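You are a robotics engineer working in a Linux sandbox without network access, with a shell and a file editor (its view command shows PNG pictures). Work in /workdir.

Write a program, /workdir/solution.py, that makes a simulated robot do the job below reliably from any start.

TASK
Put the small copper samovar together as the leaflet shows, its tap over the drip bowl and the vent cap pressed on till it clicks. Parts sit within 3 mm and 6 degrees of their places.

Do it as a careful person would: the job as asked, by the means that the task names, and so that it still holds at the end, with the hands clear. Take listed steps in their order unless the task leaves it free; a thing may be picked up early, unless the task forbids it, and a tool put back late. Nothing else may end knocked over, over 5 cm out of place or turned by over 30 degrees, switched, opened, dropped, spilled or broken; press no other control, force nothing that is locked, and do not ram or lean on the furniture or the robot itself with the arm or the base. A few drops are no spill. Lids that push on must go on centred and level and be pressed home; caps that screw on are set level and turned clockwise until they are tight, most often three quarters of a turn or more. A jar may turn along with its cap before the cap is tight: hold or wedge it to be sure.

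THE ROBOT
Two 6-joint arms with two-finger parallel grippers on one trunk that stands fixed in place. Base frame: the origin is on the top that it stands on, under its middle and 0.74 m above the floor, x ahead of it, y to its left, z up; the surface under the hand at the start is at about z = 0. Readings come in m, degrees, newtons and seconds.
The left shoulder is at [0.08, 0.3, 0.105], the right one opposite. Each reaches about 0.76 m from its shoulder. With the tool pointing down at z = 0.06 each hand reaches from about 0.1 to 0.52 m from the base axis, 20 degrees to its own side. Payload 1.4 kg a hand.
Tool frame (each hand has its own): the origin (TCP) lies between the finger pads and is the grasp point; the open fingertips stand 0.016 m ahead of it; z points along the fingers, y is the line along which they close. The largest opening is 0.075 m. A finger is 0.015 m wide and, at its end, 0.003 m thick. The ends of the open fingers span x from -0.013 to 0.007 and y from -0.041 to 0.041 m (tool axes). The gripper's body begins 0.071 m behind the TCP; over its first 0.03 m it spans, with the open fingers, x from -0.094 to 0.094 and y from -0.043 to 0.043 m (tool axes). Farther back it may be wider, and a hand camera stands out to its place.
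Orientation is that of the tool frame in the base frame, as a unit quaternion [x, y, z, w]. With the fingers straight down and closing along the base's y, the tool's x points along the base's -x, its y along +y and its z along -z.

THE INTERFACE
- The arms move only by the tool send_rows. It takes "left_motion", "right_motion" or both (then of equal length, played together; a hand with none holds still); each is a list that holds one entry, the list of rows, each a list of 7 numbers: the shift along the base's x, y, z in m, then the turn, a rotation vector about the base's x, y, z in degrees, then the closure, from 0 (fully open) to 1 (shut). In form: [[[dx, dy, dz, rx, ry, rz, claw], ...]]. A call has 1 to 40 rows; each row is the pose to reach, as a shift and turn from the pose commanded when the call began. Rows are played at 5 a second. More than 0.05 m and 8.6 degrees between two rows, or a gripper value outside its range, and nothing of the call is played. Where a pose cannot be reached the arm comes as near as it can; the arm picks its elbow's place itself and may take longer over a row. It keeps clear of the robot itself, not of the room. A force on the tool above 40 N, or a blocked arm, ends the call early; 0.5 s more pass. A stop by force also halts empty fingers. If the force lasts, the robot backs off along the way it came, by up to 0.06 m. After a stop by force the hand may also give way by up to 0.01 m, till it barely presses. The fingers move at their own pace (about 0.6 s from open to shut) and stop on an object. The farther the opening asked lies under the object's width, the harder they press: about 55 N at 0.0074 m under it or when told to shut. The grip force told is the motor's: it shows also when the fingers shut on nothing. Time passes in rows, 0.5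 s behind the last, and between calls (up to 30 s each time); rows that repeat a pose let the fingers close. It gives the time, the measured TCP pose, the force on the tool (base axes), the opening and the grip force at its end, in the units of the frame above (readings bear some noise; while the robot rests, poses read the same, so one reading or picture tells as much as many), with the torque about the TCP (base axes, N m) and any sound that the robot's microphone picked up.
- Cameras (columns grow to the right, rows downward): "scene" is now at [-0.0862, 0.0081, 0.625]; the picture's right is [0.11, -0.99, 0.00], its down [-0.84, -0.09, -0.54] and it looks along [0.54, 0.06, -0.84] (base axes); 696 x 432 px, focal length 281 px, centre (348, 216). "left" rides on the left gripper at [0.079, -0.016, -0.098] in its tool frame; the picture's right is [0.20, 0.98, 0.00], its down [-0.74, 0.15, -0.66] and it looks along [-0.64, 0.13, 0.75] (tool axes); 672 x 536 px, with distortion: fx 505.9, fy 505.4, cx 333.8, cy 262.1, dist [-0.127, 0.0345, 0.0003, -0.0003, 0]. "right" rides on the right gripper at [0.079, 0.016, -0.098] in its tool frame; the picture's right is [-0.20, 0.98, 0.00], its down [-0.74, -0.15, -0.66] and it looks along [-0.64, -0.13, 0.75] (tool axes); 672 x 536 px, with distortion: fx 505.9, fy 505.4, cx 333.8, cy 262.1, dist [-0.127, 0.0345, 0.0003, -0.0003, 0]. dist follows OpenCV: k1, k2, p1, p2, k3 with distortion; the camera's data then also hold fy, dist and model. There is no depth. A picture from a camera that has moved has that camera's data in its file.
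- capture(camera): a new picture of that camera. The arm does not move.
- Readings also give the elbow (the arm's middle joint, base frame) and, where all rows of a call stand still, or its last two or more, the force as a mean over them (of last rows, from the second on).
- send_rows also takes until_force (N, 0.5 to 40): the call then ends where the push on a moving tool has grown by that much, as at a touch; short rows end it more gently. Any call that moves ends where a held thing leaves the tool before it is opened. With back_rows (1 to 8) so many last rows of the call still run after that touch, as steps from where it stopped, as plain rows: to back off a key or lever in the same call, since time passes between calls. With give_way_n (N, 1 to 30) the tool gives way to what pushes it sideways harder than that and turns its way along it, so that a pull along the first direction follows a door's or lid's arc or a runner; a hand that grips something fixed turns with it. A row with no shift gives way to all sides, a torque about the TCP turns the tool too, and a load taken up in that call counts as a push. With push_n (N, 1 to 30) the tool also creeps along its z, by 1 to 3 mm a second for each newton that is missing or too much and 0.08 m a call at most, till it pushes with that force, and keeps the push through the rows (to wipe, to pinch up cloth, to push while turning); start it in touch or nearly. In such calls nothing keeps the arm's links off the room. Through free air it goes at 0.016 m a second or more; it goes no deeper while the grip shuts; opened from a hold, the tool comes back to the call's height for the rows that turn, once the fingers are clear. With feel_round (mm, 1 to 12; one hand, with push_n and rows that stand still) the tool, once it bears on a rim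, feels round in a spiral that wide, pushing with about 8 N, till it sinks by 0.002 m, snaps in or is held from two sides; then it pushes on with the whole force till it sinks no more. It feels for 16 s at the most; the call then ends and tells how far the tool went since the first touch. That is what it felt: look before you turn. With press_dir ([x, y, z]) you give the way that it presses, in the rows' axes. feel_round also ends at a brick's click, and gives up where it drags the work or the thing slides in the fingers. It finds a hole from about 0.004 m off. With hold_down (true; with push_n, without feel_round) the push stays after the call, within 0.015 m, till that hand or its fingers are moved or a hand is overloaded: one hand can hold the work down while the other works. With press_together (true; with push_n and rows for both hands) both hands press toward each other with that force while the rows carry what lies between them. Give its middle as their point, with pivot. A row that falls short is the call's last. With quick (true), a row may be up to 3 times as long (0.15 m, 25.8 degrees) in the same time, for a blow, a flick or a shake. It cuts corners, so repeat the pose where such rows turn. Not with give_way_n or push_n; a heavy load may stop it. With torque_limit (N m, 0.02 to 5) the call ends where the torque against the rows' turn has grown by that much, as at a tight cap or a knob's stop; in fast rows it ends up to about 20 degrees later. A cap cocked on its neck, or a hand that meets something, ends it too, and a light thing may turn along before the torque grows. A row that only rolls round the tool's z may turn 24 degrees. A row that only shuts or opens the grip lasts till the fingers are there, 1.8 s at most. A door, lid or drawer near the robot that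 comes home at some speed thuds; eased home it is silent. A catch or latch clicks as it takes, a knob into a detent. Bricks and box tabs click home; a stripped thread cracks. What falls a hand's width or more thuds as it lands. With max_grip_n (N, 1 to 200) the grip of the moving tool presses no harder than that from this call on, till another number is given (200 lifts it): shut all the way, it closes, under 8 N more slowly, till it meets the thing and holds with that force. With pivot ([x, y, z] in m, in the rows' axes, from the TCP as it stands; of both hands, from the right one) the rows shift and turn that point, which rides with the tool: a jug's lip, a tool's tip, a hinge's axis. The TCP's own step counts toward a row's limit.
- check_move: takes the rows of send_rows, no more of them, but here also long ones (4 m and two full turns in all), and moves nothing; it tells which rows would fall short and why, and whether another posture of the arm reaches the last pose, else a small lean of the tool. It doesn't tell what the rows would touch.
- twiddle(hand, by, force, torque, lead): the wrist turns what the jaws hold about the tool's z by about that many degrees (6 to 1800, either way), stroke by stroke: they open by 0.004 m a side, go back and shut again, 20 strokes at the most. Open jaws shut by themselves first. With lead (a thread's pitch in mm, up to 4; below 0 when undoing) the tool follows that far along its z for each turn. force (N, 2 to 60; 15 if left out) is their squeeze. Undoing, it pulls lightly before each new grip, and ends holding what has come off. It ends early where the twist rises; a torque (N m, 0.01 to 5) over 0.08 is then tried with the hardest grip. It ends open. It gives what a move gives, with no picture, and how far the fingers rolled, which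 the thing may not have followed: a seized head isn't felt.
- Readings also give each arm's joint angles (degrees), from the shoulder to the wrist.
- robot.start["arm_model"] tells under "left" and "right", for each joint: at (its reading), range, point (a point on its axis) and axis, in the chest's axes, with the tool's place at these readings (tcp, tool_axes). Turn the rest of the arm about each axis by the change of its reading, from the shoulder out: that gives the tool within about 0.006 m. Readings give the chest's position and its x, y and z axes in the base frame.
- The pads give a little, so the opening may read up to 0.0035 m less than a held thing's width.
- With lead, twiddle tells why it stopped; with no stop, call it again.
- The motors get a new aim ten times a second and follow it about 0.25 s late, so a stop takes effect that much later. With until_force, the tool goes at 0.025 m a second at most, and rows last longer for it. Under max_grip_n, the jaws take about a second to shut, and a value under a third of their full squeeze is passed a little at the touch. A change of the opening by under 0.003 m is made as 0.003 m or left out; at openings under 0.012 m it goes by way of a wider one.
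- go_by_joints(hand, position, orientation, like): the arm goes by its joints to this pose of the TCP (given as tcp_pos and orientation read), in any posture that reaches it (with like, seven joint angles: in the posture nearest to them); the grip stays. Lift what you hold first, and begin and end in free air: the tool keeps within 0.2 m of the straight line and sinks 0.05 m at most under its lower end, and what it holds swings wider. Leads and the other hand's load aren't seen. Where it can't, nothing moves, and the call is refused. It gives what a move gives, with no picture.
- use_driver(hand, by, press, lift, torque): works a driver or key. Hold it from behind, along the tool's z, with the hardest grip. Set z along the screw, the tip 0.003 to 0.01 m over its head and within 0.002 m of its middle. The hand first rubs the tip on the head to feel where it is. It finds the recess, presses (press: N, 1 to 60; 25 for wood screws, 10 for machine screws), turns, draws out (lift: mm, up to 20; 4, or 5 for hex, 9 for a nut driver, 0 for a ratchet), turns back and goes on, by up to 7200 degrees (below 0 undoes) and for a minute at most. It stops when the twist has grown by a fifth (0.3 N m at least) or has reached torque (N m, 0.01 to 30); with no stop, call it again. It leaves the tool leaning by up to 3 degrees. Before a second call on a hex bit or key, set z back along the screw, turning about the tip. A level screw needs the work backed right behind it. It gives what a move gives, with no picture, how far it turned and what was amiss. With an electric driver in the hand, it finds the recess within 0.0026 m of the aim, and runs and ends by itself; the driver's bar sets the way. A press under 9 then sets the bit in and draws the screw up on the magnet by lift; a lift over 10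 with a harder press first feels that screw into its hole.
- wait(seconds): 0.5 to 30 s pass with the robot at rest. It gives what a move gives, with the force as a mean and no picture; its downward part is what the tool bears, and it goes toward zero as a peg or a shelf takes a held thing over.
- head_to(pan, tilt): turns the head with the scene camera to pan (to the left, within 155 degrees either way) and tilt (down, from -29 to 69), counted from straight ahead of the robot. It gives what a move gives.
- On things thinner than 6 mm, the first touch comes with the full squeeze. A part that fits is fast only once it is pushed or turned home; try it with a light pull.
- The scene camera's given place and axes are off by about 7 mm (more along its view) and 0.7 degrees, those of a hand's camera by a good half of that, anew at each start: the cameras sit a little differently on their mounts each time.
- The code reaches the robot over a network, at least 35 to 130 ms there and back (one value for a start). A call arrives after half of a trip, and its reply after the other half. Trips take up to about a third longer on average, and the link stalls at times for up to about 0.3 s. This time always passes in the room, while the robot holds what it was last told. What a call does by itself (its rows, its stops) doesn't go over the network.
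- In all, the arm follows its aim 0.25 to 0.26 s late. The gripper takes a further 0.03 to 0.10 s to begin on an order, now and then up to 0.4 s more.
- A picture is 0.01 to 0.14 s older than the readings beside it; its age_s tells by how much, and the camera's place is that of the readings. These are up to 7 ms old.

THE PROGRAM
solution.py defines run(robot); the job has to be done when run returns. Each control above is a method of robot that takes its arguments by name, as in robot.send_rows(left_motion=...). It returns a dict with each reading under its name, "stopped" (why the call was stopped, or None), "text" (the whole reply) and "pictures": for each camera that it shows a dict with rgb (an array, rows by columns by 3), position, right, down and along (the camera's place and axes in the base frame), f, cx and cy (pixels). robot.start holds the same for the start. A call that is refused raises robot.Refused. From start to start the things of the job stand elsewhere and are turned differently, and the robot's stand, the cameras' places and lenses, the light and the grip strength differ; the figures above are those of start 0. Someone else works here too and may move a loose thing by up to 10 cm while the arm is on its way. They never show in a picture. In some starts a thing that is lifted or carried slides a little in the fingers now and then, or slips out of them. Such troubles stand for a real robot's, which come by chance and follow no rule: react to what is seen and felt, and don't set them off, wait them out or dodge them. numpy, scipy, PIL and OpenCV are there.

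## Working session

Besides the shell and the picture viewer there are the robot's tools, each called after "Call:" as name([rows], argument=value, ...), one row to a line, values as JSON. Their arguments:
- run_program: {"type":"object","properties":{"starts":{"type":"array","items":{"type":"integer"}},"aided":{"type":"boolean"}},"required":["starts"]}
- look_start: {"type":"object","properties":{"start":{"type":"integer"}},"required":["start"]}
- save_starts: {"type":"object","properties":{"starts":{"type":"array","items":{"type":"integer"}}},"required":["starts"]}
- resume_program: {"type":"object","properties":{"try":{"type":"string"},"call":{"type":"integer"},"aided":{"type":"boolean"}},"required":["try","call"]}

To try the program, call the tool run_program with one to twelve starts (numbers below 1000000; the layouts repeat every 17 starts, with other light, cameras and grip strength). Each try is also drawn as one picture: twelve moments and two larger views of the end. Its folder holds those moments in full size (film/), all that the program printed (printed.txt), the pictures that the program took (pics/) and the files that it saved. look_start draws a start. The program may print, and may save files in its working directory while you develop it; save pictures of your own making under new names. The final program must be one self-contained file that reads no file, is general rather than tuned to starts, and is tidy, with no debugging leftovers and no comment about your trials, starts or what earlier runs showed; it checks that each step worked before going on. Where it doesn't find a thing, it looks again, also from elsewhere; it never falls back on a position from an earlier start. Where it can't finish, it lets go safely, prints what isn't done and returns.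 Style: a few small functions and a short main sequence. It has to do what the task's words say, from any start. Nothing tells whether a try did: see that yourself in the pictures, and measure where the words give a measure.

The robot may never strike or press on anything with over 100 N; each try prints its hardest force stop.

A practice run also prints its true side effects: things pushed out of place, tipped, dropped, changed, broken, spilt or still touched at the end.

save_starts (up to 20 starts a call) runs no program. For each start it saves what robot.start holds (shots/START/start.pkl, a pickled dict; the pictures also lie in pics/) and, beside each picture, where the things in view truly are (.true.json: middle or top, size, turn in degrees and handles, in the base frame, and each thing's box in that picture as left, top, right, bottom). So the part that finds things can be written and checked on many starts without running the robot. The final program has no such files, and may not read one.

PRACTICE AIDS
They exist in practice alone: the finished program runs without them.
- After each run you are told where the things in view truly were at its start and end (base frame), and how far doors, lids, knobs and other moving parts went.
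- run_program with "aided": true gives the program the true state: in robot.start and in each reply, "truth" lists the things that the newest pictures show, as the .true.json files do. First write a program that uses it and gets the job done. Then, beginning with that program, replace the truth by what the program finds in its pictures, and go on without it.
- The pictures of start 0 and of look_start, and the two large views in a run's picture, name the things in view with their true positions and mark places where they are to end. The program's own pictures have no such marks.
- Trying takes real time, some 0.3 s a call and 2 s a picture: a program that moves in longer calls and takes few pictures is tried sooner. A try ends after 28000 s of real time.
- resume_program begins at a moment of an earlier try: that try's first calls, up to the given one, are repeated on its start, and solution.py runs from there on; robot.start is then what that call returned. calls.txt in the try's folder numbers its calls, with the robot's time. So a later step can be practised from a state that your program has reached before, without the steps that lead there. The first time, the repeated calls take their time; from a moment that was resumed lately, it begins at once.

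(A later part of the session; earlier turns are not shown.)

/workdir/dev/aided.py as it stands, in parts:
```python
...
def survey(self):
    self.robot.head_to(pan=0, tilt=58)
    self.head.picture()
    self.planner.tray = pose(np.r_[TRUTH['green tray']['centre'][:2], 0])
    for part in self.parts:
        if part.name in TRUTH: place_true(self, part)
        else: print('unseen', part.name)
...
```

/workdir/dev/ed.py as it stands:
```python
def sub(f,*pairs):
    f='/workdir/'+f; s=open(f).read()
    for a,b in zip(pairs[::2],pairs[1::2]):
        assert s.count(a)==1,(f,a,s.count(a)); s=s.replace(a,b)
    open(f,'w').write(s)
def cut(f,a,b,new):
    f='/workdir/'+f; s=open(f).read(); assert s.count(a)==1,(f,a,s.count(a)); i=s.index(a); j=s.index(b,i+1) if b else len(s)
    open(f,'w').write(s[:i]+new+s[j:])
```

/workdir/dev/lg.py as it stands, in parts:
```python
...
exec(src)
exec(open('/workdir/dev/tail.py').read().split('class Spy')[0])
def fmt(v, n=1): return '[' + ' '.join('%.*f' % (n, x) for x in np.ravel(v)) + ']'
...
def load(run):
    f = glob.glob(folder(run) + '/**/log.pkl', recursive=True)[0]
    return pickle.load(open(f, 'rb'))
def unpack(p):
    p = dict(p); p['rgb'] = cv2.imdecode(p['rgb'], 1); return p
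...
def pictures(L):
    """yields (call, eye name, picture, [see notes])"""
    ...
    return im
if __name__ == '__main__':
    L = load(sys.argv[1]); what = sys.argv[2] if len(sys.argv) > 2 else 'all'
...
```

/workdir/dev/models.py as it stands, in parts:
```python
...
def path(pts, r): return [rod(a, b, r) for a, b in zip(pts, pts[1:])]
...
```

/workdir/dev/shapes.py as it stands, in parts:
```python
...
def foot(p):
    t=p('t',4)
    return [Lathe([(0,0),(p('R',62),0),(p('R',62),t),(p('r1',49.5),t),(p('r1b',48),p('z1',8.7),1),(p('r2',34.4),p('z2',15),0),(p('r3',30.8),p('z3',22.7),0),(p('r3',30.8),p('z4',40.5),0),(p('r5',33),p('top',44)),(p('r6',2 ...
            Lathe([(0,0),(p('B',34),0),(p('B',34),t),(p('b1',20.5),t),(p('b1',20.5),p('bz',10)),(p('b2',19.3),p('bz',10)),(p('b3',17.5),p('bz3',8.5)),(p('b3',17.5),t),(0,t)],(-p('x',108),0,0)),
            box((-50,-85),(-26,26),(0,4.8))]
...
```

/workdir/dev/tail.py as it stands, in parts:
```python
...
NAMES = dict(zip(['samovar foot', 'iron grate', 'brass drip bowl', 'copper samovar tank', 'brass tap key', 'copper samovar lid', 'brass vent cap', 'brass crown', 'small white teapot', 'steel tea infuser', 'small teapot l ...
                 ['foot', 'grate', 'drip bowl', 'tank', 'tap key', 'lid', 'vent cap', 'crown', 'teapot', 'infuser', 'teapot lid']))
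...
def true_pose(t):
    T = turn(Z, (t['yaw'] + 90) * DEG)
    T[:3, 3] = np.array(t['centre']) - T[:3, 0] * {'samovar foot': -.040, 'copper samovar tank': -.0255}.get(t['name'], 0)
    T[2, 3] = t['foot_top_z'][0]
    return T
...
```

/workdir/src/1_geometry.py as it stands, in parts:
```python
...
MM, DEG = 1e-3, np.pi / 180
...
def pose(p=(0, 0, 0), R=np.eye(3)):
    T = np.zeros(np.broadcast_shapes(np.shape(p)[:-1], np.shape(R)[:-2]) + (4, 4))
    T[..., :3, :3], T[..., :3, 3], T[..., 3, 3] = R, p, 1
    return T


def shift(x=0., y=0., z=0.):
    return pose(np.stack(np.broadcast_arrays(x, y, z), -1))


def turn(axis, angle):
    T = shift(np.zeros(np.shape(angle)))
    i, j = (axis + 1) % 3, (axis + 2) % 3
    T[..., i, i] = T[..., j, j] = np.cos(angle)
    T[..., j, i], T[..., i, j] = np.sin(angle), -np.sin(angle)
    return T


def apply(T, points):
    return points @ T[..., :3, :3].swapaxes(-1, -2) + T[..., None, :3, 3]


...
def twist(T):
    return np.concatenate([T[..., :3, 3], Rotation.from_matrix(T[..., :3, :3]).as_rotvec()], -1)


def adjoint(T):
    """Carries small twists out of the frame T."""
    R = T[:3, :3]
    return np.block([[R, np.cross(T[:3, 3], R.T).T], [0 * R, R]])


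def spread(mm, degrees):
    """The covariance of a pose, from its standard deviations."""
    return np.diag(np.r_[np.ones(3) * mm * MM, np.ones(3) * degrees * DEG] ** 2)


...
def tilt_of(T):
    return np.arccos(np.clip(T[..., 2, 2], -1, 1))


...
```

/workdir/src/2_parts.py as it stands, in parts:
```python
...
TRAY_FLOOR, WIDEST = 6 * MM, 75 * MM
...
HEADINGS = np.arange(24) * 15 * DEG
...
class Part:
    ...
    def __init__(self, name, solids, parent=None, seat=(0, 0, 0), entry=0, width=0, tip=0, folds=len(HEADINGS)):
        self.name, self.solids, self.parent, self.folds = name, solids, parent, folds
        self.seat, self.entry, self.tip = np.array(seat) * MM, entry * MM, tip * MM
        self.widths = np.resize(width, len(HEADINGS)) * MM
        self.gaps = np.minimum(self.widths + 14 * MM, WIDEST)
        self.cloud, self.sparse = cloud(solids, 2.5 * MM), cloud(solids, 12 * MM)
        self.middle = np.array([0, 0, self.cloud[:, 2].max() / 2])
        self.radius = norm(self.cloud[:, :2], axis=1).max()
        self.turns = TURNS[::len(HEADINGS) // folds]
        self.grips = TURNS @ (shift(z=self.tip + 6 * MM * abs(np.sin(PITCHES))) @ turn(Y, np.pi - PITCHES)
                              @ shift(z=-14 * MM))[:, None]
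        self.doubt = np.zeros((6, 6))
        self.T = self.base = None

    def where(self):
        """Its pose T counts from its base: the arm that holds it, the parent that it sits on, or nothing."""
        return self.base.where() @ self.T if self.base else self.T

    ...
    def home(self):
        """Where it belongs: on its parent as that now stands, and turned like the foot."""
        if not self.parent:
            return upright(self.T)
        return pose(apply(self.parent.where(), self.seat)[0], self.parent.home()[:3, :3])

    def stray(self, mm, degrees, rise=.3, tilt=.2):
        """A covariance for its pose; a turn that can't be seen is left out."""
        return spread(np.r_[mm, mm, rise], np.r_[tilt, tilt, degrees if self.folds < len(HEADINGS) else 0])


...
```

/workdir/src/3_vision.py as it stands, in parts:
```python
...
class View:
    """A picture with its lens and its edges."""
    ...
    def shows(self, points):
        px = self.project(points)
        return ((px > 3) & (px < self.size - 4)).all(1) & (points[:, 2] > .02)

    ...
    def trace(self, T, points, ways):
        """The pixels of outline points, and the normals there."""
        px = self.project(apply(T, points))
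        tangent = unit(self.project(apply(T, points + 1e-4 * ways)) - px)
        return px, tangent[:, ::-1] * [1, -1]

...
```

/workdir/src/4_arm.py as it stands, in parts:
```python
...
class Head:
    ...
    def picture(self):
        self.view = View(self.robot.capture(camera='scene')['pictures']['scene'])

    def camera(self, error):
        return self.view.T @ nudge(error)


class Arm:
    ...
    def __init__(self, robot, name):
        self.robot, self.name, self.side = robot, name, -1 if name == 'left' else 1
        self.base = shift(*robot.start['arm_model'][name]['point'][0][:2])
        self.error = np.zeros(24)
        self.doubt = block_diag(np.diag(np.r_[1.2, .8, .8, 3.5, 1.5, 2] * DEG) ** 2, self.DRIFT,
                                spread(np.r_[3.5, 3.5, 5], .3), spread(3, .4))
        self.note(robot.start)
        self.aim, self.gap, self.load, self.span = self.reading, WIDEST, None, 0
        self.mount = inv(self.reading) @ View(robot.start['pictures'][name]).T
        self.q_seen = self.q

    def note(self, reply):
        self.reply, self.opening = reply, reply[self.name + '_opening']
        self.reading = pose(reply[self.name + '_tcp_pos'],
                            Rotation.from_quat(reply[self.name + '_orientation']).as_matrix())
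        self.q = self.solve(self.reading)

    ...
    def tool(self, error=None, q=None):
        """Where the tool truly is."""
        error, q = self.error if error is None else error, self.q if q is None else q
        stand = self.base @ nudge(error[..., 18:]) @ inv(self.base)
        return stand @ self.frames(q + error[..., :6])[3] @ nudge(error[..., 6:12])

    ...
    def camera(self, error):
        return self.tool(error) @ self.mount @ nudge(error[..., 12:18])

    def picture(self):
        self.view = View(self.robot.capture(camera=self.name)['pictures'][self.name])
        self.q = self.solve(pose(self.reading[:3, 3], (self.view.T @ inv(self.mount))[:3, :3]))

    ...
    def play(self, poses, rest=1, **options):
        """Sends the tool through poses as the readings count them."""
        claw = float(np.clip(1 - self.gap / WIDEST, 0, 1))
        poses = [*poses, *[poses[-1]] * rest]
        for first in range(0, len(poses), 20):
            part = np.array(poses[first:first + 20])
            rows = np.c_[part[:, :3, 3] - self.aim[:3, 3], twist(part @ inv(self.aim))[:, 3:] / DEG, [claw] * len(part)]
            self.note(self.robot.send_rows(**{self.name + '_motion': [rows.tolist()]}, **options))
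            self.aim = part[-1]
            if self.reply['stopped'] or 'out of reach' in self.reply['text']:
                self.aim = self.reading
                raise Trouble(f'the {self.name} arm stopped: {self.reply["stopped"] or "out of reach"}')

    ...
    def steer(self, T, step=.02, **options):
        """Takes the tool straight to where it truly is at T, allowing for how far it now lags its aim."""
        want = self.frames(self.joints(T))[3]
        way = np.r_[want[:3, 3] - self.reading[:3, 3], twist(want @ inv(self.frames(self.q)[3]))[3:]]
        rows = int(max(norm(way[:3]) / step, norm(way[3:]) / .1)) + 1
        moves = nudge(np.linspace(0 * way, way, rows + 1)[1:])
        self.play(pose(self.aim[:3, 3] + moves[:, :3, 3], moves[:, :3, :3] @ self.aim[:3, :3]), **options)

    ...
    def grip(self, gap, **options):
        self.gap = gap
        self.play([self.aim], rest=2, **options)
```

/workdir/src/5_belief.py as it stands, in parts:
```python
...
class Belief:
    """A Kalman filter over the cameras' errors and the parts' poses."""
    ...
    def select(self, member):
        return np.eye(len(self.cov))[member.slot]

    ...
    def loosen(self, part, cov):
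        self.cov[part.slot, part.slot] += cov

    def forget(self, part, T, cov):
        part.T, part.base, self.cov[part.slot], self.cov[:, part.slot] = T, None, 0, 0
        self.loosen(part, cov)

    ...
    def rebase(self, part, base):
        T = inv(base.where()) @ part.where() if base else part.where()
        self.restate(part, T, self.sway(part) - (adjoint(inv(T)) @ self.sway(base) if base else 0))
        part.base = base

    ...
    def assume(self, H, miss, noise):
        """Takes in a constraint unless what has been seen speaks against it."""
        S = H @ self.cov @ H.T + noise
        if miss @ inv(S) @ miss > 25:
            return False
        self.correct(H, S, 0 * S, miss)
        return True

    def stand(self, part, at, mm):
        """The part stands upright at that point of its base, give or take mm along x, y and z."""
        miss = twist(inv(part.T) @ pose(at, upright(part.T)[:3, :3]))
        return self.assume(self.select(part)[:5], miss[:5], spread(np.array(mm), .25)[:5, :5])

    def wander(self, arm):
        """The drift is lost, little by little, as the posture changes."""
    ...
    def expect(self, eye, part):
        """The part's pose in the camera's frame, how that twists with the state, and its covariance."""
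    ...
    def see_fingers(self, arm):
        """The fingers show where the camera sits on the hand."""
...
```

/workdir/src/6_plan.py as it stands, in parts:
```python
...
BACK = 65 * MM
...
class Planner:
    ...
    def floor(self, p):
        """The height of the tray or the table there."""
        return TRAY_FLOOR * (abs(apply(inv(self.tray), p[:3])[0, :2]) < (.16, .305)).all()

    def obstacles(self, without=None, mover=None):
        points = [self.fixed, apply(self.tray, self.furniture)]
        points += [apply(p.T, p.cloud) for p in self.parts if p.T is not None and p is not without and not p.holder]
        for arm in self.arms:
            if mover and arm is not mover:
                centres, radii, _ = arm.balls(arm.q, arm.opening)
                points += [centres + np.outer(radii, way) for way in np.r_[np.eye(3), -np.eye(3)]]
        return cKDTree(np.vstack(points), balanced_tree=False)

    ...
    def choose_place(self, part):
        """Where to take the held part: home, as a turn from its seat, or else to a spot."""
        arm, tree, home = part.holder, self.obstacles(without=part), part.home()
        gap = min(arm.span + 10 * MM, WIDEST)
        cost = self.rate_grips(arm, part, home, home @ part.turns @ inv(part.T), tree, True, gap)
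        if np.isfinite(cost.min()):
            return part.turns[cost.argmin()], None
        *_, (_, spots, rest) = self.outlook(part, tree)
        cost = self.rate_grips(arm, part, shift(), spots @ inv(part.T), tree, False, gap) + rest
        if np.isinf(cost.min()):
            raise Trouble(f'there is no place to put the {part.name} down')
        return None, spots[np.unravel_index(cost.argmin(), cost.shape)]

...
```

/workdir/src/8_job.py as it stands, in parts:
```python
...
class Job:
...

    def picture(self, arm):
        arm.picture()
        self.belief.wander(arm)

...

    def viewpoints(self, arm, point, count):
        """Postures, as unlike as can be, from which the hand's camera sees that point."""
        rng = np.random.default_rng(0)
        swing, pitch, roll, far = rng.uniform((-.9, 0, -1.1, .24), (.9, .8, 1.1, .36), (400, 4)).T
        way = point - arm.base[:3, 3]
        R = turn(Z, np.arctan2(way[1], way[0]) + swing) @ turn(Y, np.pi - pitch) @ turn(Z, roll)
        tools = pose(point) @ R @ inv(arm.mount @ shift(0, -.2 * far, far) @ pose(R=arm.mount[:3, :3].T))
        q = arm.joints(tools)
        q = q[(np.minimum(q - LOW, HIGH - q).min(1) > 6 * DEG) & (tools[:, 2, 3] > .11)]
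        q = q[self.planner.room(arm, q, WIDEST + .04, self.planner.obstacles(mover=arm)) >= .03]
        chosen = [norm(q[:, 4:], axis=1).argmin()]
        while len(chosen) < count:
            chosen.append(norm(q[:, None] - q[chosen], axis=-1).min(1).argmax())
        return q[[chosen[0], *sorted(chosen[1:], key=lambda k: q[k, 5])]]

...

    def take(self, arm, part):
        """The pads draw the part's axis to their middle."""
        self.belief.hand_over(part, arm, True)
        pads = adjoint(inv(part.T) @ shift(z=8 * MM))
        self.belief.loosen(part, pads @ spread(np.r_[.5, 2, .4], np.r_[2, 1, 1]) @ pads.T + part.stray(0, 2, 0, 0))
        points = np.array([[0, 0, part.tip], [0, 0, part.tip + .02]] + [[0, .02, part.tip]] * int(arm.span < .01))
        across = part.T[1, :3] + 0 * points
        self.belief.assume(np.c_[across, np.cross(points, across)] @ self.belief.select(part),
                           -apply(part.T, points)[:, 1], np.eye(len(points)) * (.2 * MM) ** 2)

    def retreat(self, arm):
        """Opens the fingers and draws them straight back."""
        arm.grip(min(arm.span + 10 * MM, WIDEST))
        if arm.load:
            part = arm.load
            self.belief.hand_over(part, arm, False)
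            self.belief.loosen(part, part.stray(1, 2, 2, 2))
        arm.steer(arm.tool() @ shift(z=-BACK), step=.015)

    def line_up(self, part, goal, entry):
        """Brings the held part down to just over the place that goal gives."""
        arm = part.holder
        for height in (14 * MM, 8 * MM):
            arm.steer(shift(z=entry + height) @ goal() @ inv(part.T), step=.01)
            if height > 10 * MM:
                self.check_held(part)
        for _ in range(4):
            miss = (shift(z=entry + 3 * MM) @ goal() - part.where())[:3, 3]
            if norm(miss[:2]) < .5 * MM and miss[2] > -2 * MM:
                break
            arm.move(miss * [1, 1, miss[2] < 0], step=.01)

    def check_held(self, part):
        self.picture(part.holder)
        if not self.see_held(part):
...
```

```bash
cd /workdir/dev; python3 - <<'EOF'
from lg import *
for run in ('012_start8','012_start4','012_start1','012_start7','010_start6'):
    L=load(run)
    for e in L:
        if e[0]=='call' and (e[4].get('heard') or e[4].get('stopped')): print(run,e[1],repr(e[4].get('heard')),repr(e[4].get('stopped')))
print(L[-3][4]['text'] if L[-3][0]=='call' else [e for e in L if e[0]=='call'][-1][4]['text'])
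EOF
cat > /tmp/e3.py <<'EOF'
import sys; sys.path.insert(0,'/workdir/dev')
from ed import *
sub('src/4_arm.py','spread(np.r_[3.5, 3.5, 5], .3), spread(3, .4))','spread(np.r_[4, 4, 5], .3), spread(np.r_[8, 4, 4], np.r_[.4, .8, .4]))')
sub('src/2_parts.py','''        return pose(apply(self.parent.where(), self.seat)[0], self.parent.home()[:3, :3])
''','''        under = self.parent.home()
        return pose(apply(self.parent.where() if self.parent.seated else under, self.seat)[0], under[:3, :3])
''')
cut('src/8_job.py','    def picture(self, arm):','    def viewpoints(','''    def see(self, eye, part, keen):
        """Fits a part to the last picture; if keen, also where it may have slid, been pushed or tipped."""
        if part.held:
            pads = inv(part.T) @ shift(z=8 * MM)
            slide = adjoint(pads) @ spread(np.r_[3, .3, 3], np.r_[1, 4, 1]) @ adjoint(pads).T + part.stray(0, 3, 0, 0)
            turns = pads @ turn(Y, np.array([0, 7, -7, 15, -15, 25, -25]) * DEG) @ inv(pads)
            return self.belief.see(eye, part, [(part, slide)], turns)
        if part.seated:
            strays = [(self.foot, self.foot.stray(3, 2, 0, 0)), (part, part.stray(0, 3, 0, 0))]
        else:
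            strays = [(part, part.stray(5, 8, 0, 0) if part.flat else part.stray(5, 8, 5, 6))]
        if not self.belief.see(eye, part, strays if keen else ()):
            return False
        if not part.flat and not part.base:
            at = np.r_[part.T[:2, 3], self.planner.floor(part.T[:, 3])]
            part.flat = tilt_of(part.T) < 4 * DEG and self.belief.stand(part, at, (50, 50, .3))
        return True

    def look(self, arm, *keen):
        """Takes a picture and fits the parts that it shows, the best known first. Gives those that were found."""
        arm.picture()
        self.belief.wander(arm)
        back, shown = inv(arm.camera(arm.error)), []
        for part in self.parts:
            if part.T is not None:
                points = apply(back @ part.where(), part.sparse)
                if part in keen or part.held or arm.view.shows(points).mean() > .5 and points[:, 2].mean() < .4:
                    shown.append(part)
        shown.sort(key=lambda part: np.trace(self.belief.expect(arm, part)[2][:3, :3]) / part.radius)
        return [part for part in shown if self.see(arm, part, part in keen)]

''')
cut('src/8_job.py','    def take(self, arm, part):','    def line_up(','''    def take(self, arm, part):
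        """The pads draw the part's axis to their middle."""
        self.belief.rebase(part, arm)
        arm.load, part.flat = part, False
        pads = adjoint(inv(part.T) @ shift(z=8 * MM))
        self.belief.loosen(part, pads @ spread(np.r_[.7, 2, .7], np.r_[2, 1.5, 1]) @ pads.T + part.stray(0, 2, 0, 0))
        points = np.array([[0, 0, part.tip], [0, 0, part.tip + .02]] + [[0, .02, part.tip]] * int(arm.span < .01))
        across = part.T[1, :3] + 0 * points
        self.belief.assume(np.c_[across, np.cross(points, across)] @ self.belief.select(part),
                           -apply(part.T, points)[:, 1], np.eye(len(points)) * (.2 * MM) ** 2)

    def let_go(self, arm):
        part, arm.load = arm.load, None
        self.belief.rebase(part, None)
        self.belief.loosen(part, part.stray(1.2, 2, 2, 2))
        self.belief.loosen(self.foot, self.foot.stray(.4, .2, 0, 0))

    def settle(self, part):
        """Counts the part as seated if it has been seen to stand on its place."""
        miss = min((twist(inv(part.home() @ other) @ part.where()) for other in part.turns), key=lambda m: abs(m[5]))
        if norm(miss[:2]) < 2.5 * MM and abs(miss[2]) < 2.5 * MM and norm(miss[3:5]) < 3.5 * DEG:
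            if part.folds == len(HEADINGS) or abs(miss[5]) < 4 * DEG:
                self.belief.rebase(part, part.parent)
                self.belief.stand(part, part.seat, (.6, .6, .4))
        return miss

    def retreat(self, arm):
        """Opens the fingers and draws them straight back."""
        arm.grip(min(arm.span + 10 * MM, WIDEST))
        if arm.load:
            self.let_go(arm)
        arm.steer(arm.tool() @ shift(z=-BACK), step=.015)

''')
sub('src/2_parts.py','        self.T = self.base = None\n','        self.T, self.base, self.flat = None, None, False\n')
EOF
python3 /tmp/e3.py
cat > replay.py <<'EOF'
"""replay.py runs [v] [k=v ...]: the estimator on logged pictures, against the truth"""
from lg import *
OFFS={'foot':-.040,'tank':-.0255}
def centre(p): return apply(p.where(), p.middle+[OFFS.get(p.name,0),0,0])[0]
class Fake:
    def __init__(s,start): s.start=start
    def capture(s,camera): return {'pictures':{camera:s.pic}}
def replay(run,verbose=False):
    L=load(run); st=dict(L[0][4]); st['pictures']={c:unpack(p) for c,p in st['pictures'].items()}
    r=Fake(st); job=Job(r); arms={a.name:a for a in job.arms}; P={p.name:p for p in job.parts}; T={}; fits=[]; stats=dict(rel=[],moved=[],fail=[],seat=[],nis=[],score=[])
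    oldloc=View.locate
    def loc(self,*a,**k): f=oldloc(self,*a,**k); fits.append((f,a[2],a[3])); return f
    View.locate=loc
    oldsee=job.belief.see; now=[0]
    def see(eye,part,strays=(),*a):
        del fits[:]; ok=oldsee(eye,part,strays,*a); f,g,S=fits[0]; far=fits[-1][0]
        moved=len(fits)>1 and far.score>max(f.score+.03,Belief.FOUND) and far.merit>f.merit+6
        inn=twist(inv(g)@(far if moved else f).T)
        if moved: stats['moved'].append((now[0],part.name,'H' if part.held else ''))
        if not ok and strays: stats['fail'].append((now[0],part.name,'H' if part.held else ''))
        if ok and not moved: stats['nis'].append(inn@inv(S)@inn); stats['score'].append(f.score)
        if verbose:
            t=T.get(part.name)
            print(now[0],eye.name[0],part.name,'HELD' if part.held else '','ok' if ok else 'FAIL','%.2f'%f.score,'(%.2f %+.0f)'%(far.score,far.merit-f.merit) if len(fits)>1 else '','MOVED'*int(moved),'inn',fmt(inn[:3]/MM),fmt(inn[3:]/DEG),'nis %.0f'%(inn@inv(S)@inn),'e-t',fmt((centre(part)-t['centre'])/MM) if t else '', 'tilt %.1f/%s'%(tilt_of(part.where())/DEG,t['tilt']) if t else '')
        return ok
    job.belief.see=see
    def place(p):
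        M=true_pose(T[p.name]); M[2,3]=job.planner.floor(M[:,3])
        job.belief.forget(p,M if p.folds<24 else pose(M[:3,3]),p.stray(4,3)); p.flat=T[p.name]['tilt']<3
    cur=None; arm=None; phase=None; releasing=released=False
    for i,e in enumerate(L):
        now[0]=e[1]
        if e[0]=='call':
            fresh=set()
            for t in e[4].get('truth') or []: T[NAMES.get(t['name'],t['name'])]=t; fresh.add(NAMES.get(t['name']))
            if e[2]=='send_rows':
                arm=arms[[k for k in e[3] if k.endswith('_motion')][0][:-7]]; arm.note(e[4])
                if releasing:
                    releasing=False
                    if arm.load: job.let_go(arm); released=True
            if e[2]=='capture':
                cam=e[3]['camera']; r.pic=unpack(e[4]['pictures'][cam])
                if cam=='scene':
                    if job.foot.T is None:
                        job.planner.tray=pose(np.r_[T['green tray']['centre'][:2],0])
                        for p in job.parts:
                            if p.name in T: place(p)
                    continue
                a=arms[cam]
                if job.foot.T is None: a.picture(); job.belief.see_fingers(a); continue
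                keen=[job.foot] if cur is None else [cur]+([cur.parent] if phase=='put' else [])
                seen=job.look(a,*keen)
                if cur and cur.held and phase=='put' and cur.name in fresh and norm((cur.home()-cur.where())[:2,3])<.02:
                    par=cur.parent; ref=par if par.name!='tank' or cur.name!='tap key' else par
                    d=(centre(cur)-T[cur.name]['centre'])-(centre(ref)-T[ref.name]['centre'])
                    stats['rel'].append((e[1],cur.name,d/MM))
                if released and cur in seen and norm((cur.home()-cur.where())[:3,3])<.05:
                    m=job.settle(cur); t=T[cur.name]
                    stats['seat'].append('%s %s %s %s true tilt %s yaw %s dz %.0f'%(cur.name,'OK' if cur.seated else 'NO',fmt(m[:3]/MM),fmt(m[3:]/DEG),t['tilt'],t['yaw']+90,(t['foot_top_z'][0]-cur.home()[2,3])/MM))
                released=False
        elif e[2] in('>pick','>put'): cur=P[e[3]['part']]; phase=e[2][1:]
        elif e[2]=='>take': arm.span=arm.opening+.0015; job.take(arm,cur)
        elif e[2]=='>retreat': releasing=True
    View.locate=oldloc
    return stats
if __name__=='__main__':
    for kv in sys.argv[2:]:
        if '=' in kv: exec(kv)
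    for run in sys.argv[1].split(','):
        s=replay(run,'v' in sys.argv[2:])
        print('==',run,'moved',s['moved'],'fail',s['fail'],'nis median %.1f p95 %.1f'%(np.median(s['nis']),np.percentile(s['nis'],95)),'score %.2f'%np.mean(s['score']))
        last={n:(c,d) for c,n,d in s['rel']}
        print('  rel',' '.join('%s%s'%(n.split()[-1],fmt(d)) for n,(c,d) in last.items()))
        if 's' in sys.argv[2:]: print('  '+'\n  '.join(s['seat']))
EOF
sed -i 's/not p.holder\]/not p.held]/; s/arm, tree, home = part.holder/arm, tree, home = part.base/' ../src/6_plan.py
export OMP_NUM_THREADS=1; (time python3 replay.py 010_start6,012_start4 s > o1 2>&1 &) ; time python3 replay.py 012_start8,012_start7,012_start1 s > o2 2>&1; cat o1 o2
```

```text
012_start4 227 'snap' None
012_start4 228 None 'stopped in row 2 (left hand): the force on the tool passed its limit at 41 N (the readings are from after the stop); the commanded pose is now the measured one'
012_start1 269 'snap' None
012_start7 220 'thud' None
clock: 494.5
left_tcp_pos: [0.1899, 0.6364, 0.248]
left_orientation: [-0.542, 0.803, 0.135, 0.209]
left_contact_force: [1.0, 5.7, 4.2]
left_torque: [0.09, -0.09, -0.05]
left_opening: 0.0235
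left_gripper_force: 0.0
left_joint angles: [-69.3, 8.4, 0.0, 68.6, 74.3, 88.9, -0.9]
left_elbow: [0.0809, 0.355, 0.3661]
right_tcp_pos: [0.1223, -0.6491, 0.2419]
right_orientation: [0.623, 0.747, -0.149, 0.181]
right_contact_force: [1.0, -0.9, 0.0]
right_torque: [-0.03, 0.01, 0.02]
right_opening: 0.0568
right_gripper_force: 0.0
right_joint angles: [-80.0, 8.1, 0.0, 70.0, 74.8, 89.7, -0.2]
right_elbow: [0.0697, -0.3561, 0.3659]
left joints allow a turn about the tool's z of: [120.0, -120.0]
chest position: [-0.0, -0.0, 0.105]
chest axes: [[1.0, 0.0, 0.0], [0.0, 1.0, 0.0], [0.0, 0.0, 1.0]]
head pan, tilt: [0.0, 58.1]
== 010_start6 moved [(13, 'foot', ''), (118, 'tank', ''), (132, 'tank', ''), (134, 'tank', ''), (145, 'tank', ''), (161, 'lid', 'H'), (163, 'tank', ''), (248, 'tank', ''), (258, 'tank', '')] fail [(95, 'drip bowl', ''), (109, 'foot', ''), (111, 'foot', ''), (118, 'foot', ''), (175, 'tank', ''), (196, 'lid', ''), (198, 'lid', ''), (204, 'lid', ''), (230, 'vent cap', ''), (286, 'crown', '')] nis median 1.8 p95 12.9 score 0.64
  rel grate[1.4 -0.3 -0.5] bowl[0.6 -0.6 -1.0] tank[0.7 0.5 0.5] key[-1.7 0.5 -0.1] lid[-0.5 1.5 -0.1] cap[-0.6 -0.3 0.6] crown[-0.9 -0.3 0.1] teapot[0.1 0.8 0.3] infuser[-0.6 -0.4 -0.1] lid[0.1 0.5 0.6]
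  grate OK [-0.3 0.9 -0.6] [-0.2 -0.0 -0.1] true tilt 0 yaw 140.0 dz -0
  tank NO [1.6 -2.8 0.7] [-1.5 -2.5 -0.3] true tilt 0 yaw 0.0 dz -0
  tap key OK [1.0 -0.3 -1.5] [-0.9 0.9 -0.6] true tilt 0 yaw 0.0 dz -0
  lid OK [1.2 -0.2 0.8] [0.2 -0.0 0.8] true tilt 0 yaw 1.0 dz -0
  crown OK [-0.2 -0.2 0.4] [0.2 -0.3 1.3] true tilt 0 yaw 10.0 dz -0
  teapot NO [2.1 -0.3 0.4] [-0.1 0.1 61.7] true tilt 0 yaw 62.0 dz -0
  infuser NO [2.2 -2.6 -0.4] [-0.1 -0.0 0.6] true tilt 0 yaw -29.0 dz -0
  teapot lid NO [2.6 -2.8 -0.6] [-0.0 0.1 -0.0] true tilt 0 yaw -75.0 dz -0
== 012_start4 moved [(13, 'foot', ''), (126, 'tank', ''), (251, 'tank', ''), (347, 'teapot', '')] fail [(114, 'foot', ''), (116, 'foot', ''), (126, 'foot', ''), (276, 'crown', ''), (278, 'crown', ''), (288, 'crown', ''), (316, 'crown', '')] nis median 1.4 p95 12.3 score 0.64
  rel grate[1.6 -0.8 -1.2] bowl[0.7 0.1 -0.5] tank[0.3 1.0 0.4] key[-1.0 0.0 -0.3] lid[-1.3 0.9 0.9] cap[-0.8 0.1 0.6] crown[-1.6 -0.3 -0.8] teapot[0.6 1.0 0.4] infuser[1.4 0.1 -0.4] lid[-0.8 -1.5 0.9]
  grate OK [-0.0 -0.3 -0.3] [-0.2 0.0 -0.3] true tilt 0 yaw 145.0 dz 0
  drip bowl OK [0.1 0.3 0.6] [0.3 -0.1 -0.1] true tilt 0 yaw 191.0 dz 1
  tank OK [-1.3 -1.6 0.2] [0.0 0.2 0.2] true tilt 0 yaw 0.0 dz -0
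  tap key OK [-0.3 1.2 -1.3] [0.4 0.6 2.3] true tilt 0 yaw 2.0 dz -0
  lid OK [0.6 -0.0 0.3] [0.2 0.0 -0.6] true tilt 0 yaw -1.0 dz 0
  crown OK [0.4 -0.1 -0.1] [0.2 0.1 0.3] true tilt 0 yaw 105.0 dz -0
  teapot OK [0.6 1.1 0.8] [-0.0 -0.0 -0.3] true tilt 0 yaw 0.0 dz 0
  infuser OK [1.7 -0.2 -0.2] [-0.1 -0.0 -0.3] true tilt 0 yaw 182.0 dz -0
  teapot lid OK [1.0 -0.3 -0.1] [0.0 -0.2 -0.3] true tilt 0 yaw 216.0 dz -0
== 012_start8 moved [(223, 'tank', '')] fail [(107, 'drip bowl', ''), (113, 'drip bowl', ''), (117, 'drip bowl', ''), (120, 'drip bowl', ''), (128, 'drip bowl', ''), (131, 'drip bowl', ''), (139, 'drip bowl', ''), (142, 'drip bowl', ''), (160, 'foot', ''), (162, 'foot', ''), (171, 'foot', ''), (193, 'tank', ''), (195, 'tank', ''), (207, 'tank', ''), (207, 'tap key', ''), (231, 'lid', ''), (250, 'lid', ''), (252, 'lid', '')] nis median 1.7 p95 18.6 score 0.67
  rel grate[1.3 -0.7 -0.1] bowl[-0.5 0.0 0.2] tank[1.2 1.9 0.6] key[-2.4 -1.4 0.8] lid[-2.0 -2.0 0.6] cap[-7.1 0.1 -3.3]
  grate OK [-0.7 0.6 -0.0] [0.1 -0.1 -2.2] true tilt 0 yaw 235.0 dz -0
  tank NO [4.2 -5.9 1.2] [-4.1 -3.2 -3.3] true tilt 0 yaw -2.0 dz -0
== 012_start7 moved [(31, 'foot', ''), (96, 'drip bowl', ''), (123, 'tank', ''), (143, 'tank', ''), (156, 'tank', ''), (173, 'tank', ''), (182, 'tank', '')] fail [(110, 'foot', ''), (112, 'foot', ''), (123, 'foot', ''), (182, 'lid', ''), (196, 'lid', ''), (198, 'lid', ''), (222, 'lid', ''), (259, 'crown', '')] nis median 1.8 p95 22.1 score 0.63
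  rel grate[0.8 -0.3 -1.0] bowl[0.2 0.3 -0.0] tank[2.1 1.3 1.1] key[-1.1 1.9 -1.1] lid[-0.2 0.5 0.8] cap[-5.4 1.6 -2.0]
  grate OK [-0.6 -0.1 -0.2] [0.1 0.1 -1.4] true tilt 0 yaw -11.0 dz -0
  drip bowl NO [-1.0 -1.5 3.6] [-7.9 5.2 -1.3] true tilt 10 yaw 42.0 dz -1
  tank NO [2.4 1.1 -1.0] [-0.6 -0.7 0.6] true tilt 0 yaw 0.0 dz -0
  tap key NO [-0.5 -2.0 -1.3] [1.2 -0.6 6.1] true tilt 0 yaw 187.0 dz -0
  vent cap NO [15.4 -0.6 34.7] [2.8 -2.6 0.2] true tilt 90 yaw 176.0 dz -134
== 012_start1 moved [(181, 'tank', ''), (181, 'tap key', ''), (197, 'lid', 'H'), (199, 'tank', '')] fail [(114, 'foot', ''), (116, 'foot', ''), (124, 'foot', ''), (138, 'foot', ''), (140, 'foot', ''), (148, 'foot', ''), (231, 'lid', ''), (239, 'lid', '')] nis median 1.7 p95 20.5 score 0.65
  rel grate[0.8 -0.7 -1.1] bowl[0.3 -0.0 -0.6] tank[1.2 0.9 1.9] key[-1.4 -0.0 -0.4] lid[-0.1 0.6 -0.3] cap[0.2 0.0 0.6]
  grate OK [-1.3 0.5 0.2] [0.0 0.2 -1.4] true tilt 0 yaw 158.0 dz 0
  drip bowl OK [0.5 0.2 0.4] [0.1 -0.4 -0.3] true tilt 0 yaw 166.0 dz 1
  tank OK [0.7 1.5 0.5] [-0.3 0.2 1.7] true tilt 0 yaw 2.0 dz 0
  tap key NO [-0.1 -1.1 -1.4] [0.6 -0.5 4.5] true tilt 0 yaw 184.0 dz -0
  lid OK [-0.2 1.1 0.2] [-0.3 0.3 1.2] true tilt 0 yaw 1.0 dz -0
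real	1m41.035s
user	1m39.189s
sys	0m1.362s

real	1m55.996s
user	1m52.184s
sys	0m3.030s
```

```bash
cd /workdir/dev; export OMP_NUM_THREADS=1; (python3 replay.py 010_start6 v > o1 2>&1 &) ; python3 replay.py 012_start7 v > o2 2>&1; awk '$1>=97 && $1<=165' o1 | grep -E "tank|foot" | cut -c1-170; echo; awk '$1>=97 && $1<=185' o2 | grep -E "tank|foot" | cut -c1-170
```

```text
99 l tank  ok 0.72 (0.72 +1)  inn [-0.5 -0.8 0.1] [0.0 -0.1 -0.1] nis 2 e-t [-0.4 0.1 -0.3] tilt 0.2/0
101 l tank  ok 0.66 (0.66 +2)  inn [-0.3 -0.3 0.0] [0.1 -0.0 -0.1] nis 3 e-t [-0.4 0.0 -0.3] tilt 0.2/0
106 l tank HELD ok 0.68 (0.68 +0)  inn [0.3 0.3 0.1] [0.3 -0.0 0.1] nis 1 e-t [0.6 -0.4 1.1] tilt 1.5/2
109 l tank HELD ok 0.65 (0.64 -1)  inn [0.0 -0.1 0.0] [0.0 -0.0 -0.0] nis 0 e-t [1.0 1.2 0.1] tilt 1.5/2
109 l foot  FAIL 0.00 (0.00 +nan)  inn [0.0 0.0 -0.0] [-0.0 -0.0 0.0] nis 0 e-t [-0.8 -0.4 -0.3] tilt 0.1/0
111 l tank HELD ok 0.65 (0.65 -1)  inn [0.0 -0.0 -0.0] [-0.0 0.0 -0.0] nis 0 e-t [-0.1 0.1 0.5] tilt 1.6/2
111 l foot  FAIL 0.00 (0.00 +nan)  inn [0.0 0.0 0.0] [0.0 0.0 -0.0] nis 0 e-t [-0.8 -0.4 -0.3] tilt 0.1/0
118 l foot  FAIL 0.00 (0.00 +nan)  inn [0.0 0.0 0.0] [0.0 0.0 -0.0] nis 0 e-t [-0.8 -0.4 -0.3] tilt 0.1/0
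118 l tank  ok 0.38 (0.42 +11) MOVED inn [-5.1 3.9 -4.9] [-0.6 -1.4 0.2] nis 32 e-t [-0.5 -1.4 -0.6] tilt 2.9/0
132 l foot  ok 0.60   inn [-1.2 0.3 -0.3] [0.0 0.1 0.0] nis 2 e-t [-1.0 0.0 -0.3] tilt 0.1/0
132 l tank  ok 0.36 (0.51 +26) MOVED inn [-1.4 2.2 -0.7] [1.0 2.0 0.6] nis 57 e-t [0.4 -0.2 -0.5] tilt 0.7/0
134 l tank  ok 0.50 (0.65 +27) MOVED inn [-1.0 -0.8 1.0] [0.3 0.6 -0.9] nis 71 e-t [0.6 -1.2 0.5] tilt 0.1/0
134 l foot  ok 0.60   inn [-0.4 -0.8 0.3] [-0.0 0.0 -0.0] nis 10 e-t [-0.7 -0.1 -0.3] tilt 0.1/0
145 l tank  ok 0.57 (0.60 +29) MOVED inn [2.0 2.3 0.0] [-0.0 0.1 0.6] nis 65 e-t [2.1 1.1 -0.1] tilt 0.1/0
145 l foot  ok 0.45   inn [1.1 -0.1 0.1] [0.0 -0.1 0.0] nis 4 e-t [0.0 -0.0 -0.3] tilt 0.1/0
151 r foot  ok 0.75   inn [0.0 -0.5 0.0] [0.0 -0.0 0.0] nis 0 e-t [-0.5 -0.4 -0.3] tilt 0.1/0
151 r tank  ok 0.46   inn [-0.5 -0.2 -0.3] [-0.0 -0.1 -0.3] nis 5 e-t [1.1 0.8 -0.4] tilt 0.3/0
153 r foot  ok 0.65   inn [-1.2 0.5 0.1] [0.0 0.0 0.1] nis 8 e-t [-0.6 -0.4 -0.2] tilt 0.0/0
158 r foot  ok 0.75   inn [0.6 0.7 1.4] [0.2 0.0 -0.1] nis 15 e-t [-0.4 -0.5 -0.2] tilt 0.0/0
158 r tank  ok 0.42   inn [-0.1 -0.0 0.1] [-0.0 0.1 0.0] nis 0 e-t [1.0 0.8 -0.4] tilt 0.3/0
161 r tank  ok 0.63 (0.63 +5)  inn [1.4 -1.9 -0.1] [-0.0 -0.0 -0.1] nis 9 e-t [1.1 0.7 -0.3] tilt 0.3/0
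163 r tank  ok 0.65 (0.71 +6) MOVED inn [-1.4 -1.7 0.8] [-0.1 0.8 3.8] nis 443 e-t [0.6 -2.5 0.9] tilt 1.1/0

100 l tank  ok 0.69 (0.70 +1)  inn [-0.4 -0.3 0.7] [0.0 -0.1 0.0] nis 2 e-t [-1.4 0.0 -0.3] tilt 0.2/0
100 l foot  ok 0.53   inn [0.1 -0.3 0.4] [-0.1 0.1 0.1] nis 2 e-t [-0.7 0.4 -0.1] tilt 0.2/0
102 l tank  ok 0.67 (0.66 +0)  inn [-0.6 0.5 1.1] [0.1 0.1 0.0] nis 9 e-t [-1.0 -0.4 -0.3] tilt 0.1/0
102 l foot  ok 0.55   inn [0.4 -0.4 0.2] [-0.1 0.0 0.1] nis 3 e-t [-0.2 -0.2 -0.2] tilt 0.2/0
107 l foot  FAIL 0.00   inn [0.0 -0.0 0.0] [-0.0 -0.0 -0.0] nis 0 e-t [-0.1 -0.3 -0.2] tilt 0.2/0
107 l tank HELD ok 0.62 (0.62 +0)  inn [-1.2 -0.8 -0.4] [-0.4 0.5 -0.3] nis 1 e-t [-0.3 -0.5 0.0] tilt 1.2/1
110 l tank HELD ok 0.63 (0.63 -0)  inn [-0.0 -0.0 -0.0] [0.0 0.0 -0.0] nis 0 e-t [0.7 -0.8 0.6] tilt 3.0/3
110 l foot  FAIL 0.00 (0.00 +nan)  inn [0.0 0.0 0.0] [-0.0 0.0 -0.0] nis 0 e-t [-0.1 -0.3 -0.2] tilt 0.2/0
112 l tank HELD ok 0.64 (0.64 +0)  inn [0.0 0.0 -0.0] [0.0 -0.0 0.0] nis 0 e-t [2.0 1.0 0.9] tilt 0.8/1
112 l foot  FAIL 0.00 (0.00 +nan)  inn [0.0 0.0 0.0] [-0.0 0.0 0.0] nis 0 e-t [-0.1 -0.3 -0.2] tilt 0.2/0
123 l foot  FAIL 0.00 (0.00 +nan)  inn [0.0 0.0 0.0] [-0.0 0.0 0.0] nis 0 e-t [-0.1 -0.3 -0.2] tilt 0.2/0
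123 l tank  ok 0.34 (0.43 +11) MOVED inn [-6.8 0.3 -1.2] [-0.2 1.2 0.0] nis 28 e-t [2.0 0.3 -1.3] tilt 0.9/0
141 r tank  ok 0.56 (0.59 +9)  inn [-2.3 -0.8 1.1] [0.0 0.7 0.3] nis 11 e-t [1.4 -0.3 -0.4] tilt 0.6/0
143 r tank  ok 0.32 (0.58 +33) MOVED inn [-2.0 1.8 0.4] [0.2 0.2 1.1] nis 137 e-t [-0.3 0.9 0.0] tilt 0.4/0
156 r tank  ok 0.45 (0.59 +31) MOVED inn [1.4 -2.8 0.5] [0.1 0.1 -3.0] nis 195 e-t [1.3 0.5 0.5] tilt 0.4/0
156 r foot  ok 0.70   inn [0.0 -0.0 0.5] [-0.0 -0.1 -0.0] nis 1 e-t [0.2 -0.2 -0.2] tilt 0.2/0
171 r tank  ok 0.61 (0.65 +2)  inn [0.0 -0.6 -0.2] [0.1 0.0 -0.1] nis 1 e-t [0.7 -0.2 -0.1] tilt 0.4/0
173 r tank  ok 0.67 (0.76 +11) MOVED inn [-0.0 -0.3 0.1] [0.4 0.5 -0.3] nis 31 e-t [1.3 -0.8 0.2] tilt 0.6/0
182 r tank  ok 0.29 (0.45 +8) MOVED inn [1.8 -0.2 1.3] [-5.4 2.7 1.8] nis 477 e-t [6.1 4.3 2.4] tilt 6.3/0
```

```bash
cd /workdir/dev; python3 - <<'EOF'
from lg import *
L=load('010_start6')
ims=[]
for c,eye,p,notes in pictures(L):
    if c in (109,111,118,132,134,145):
        im=unpack(p)['rgb'][::-1,::-1,::-1].copy(); cv2.putText(im,str(c),(5,20),0,.6,(255,255,0),2); ims.append(im)
cv2.imwrite('/tmp/m.png',np.vstack([np.hstack(ims[:3]),np.hstack(ims[3:6])]))
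EOF
```

```text
(no output)
```

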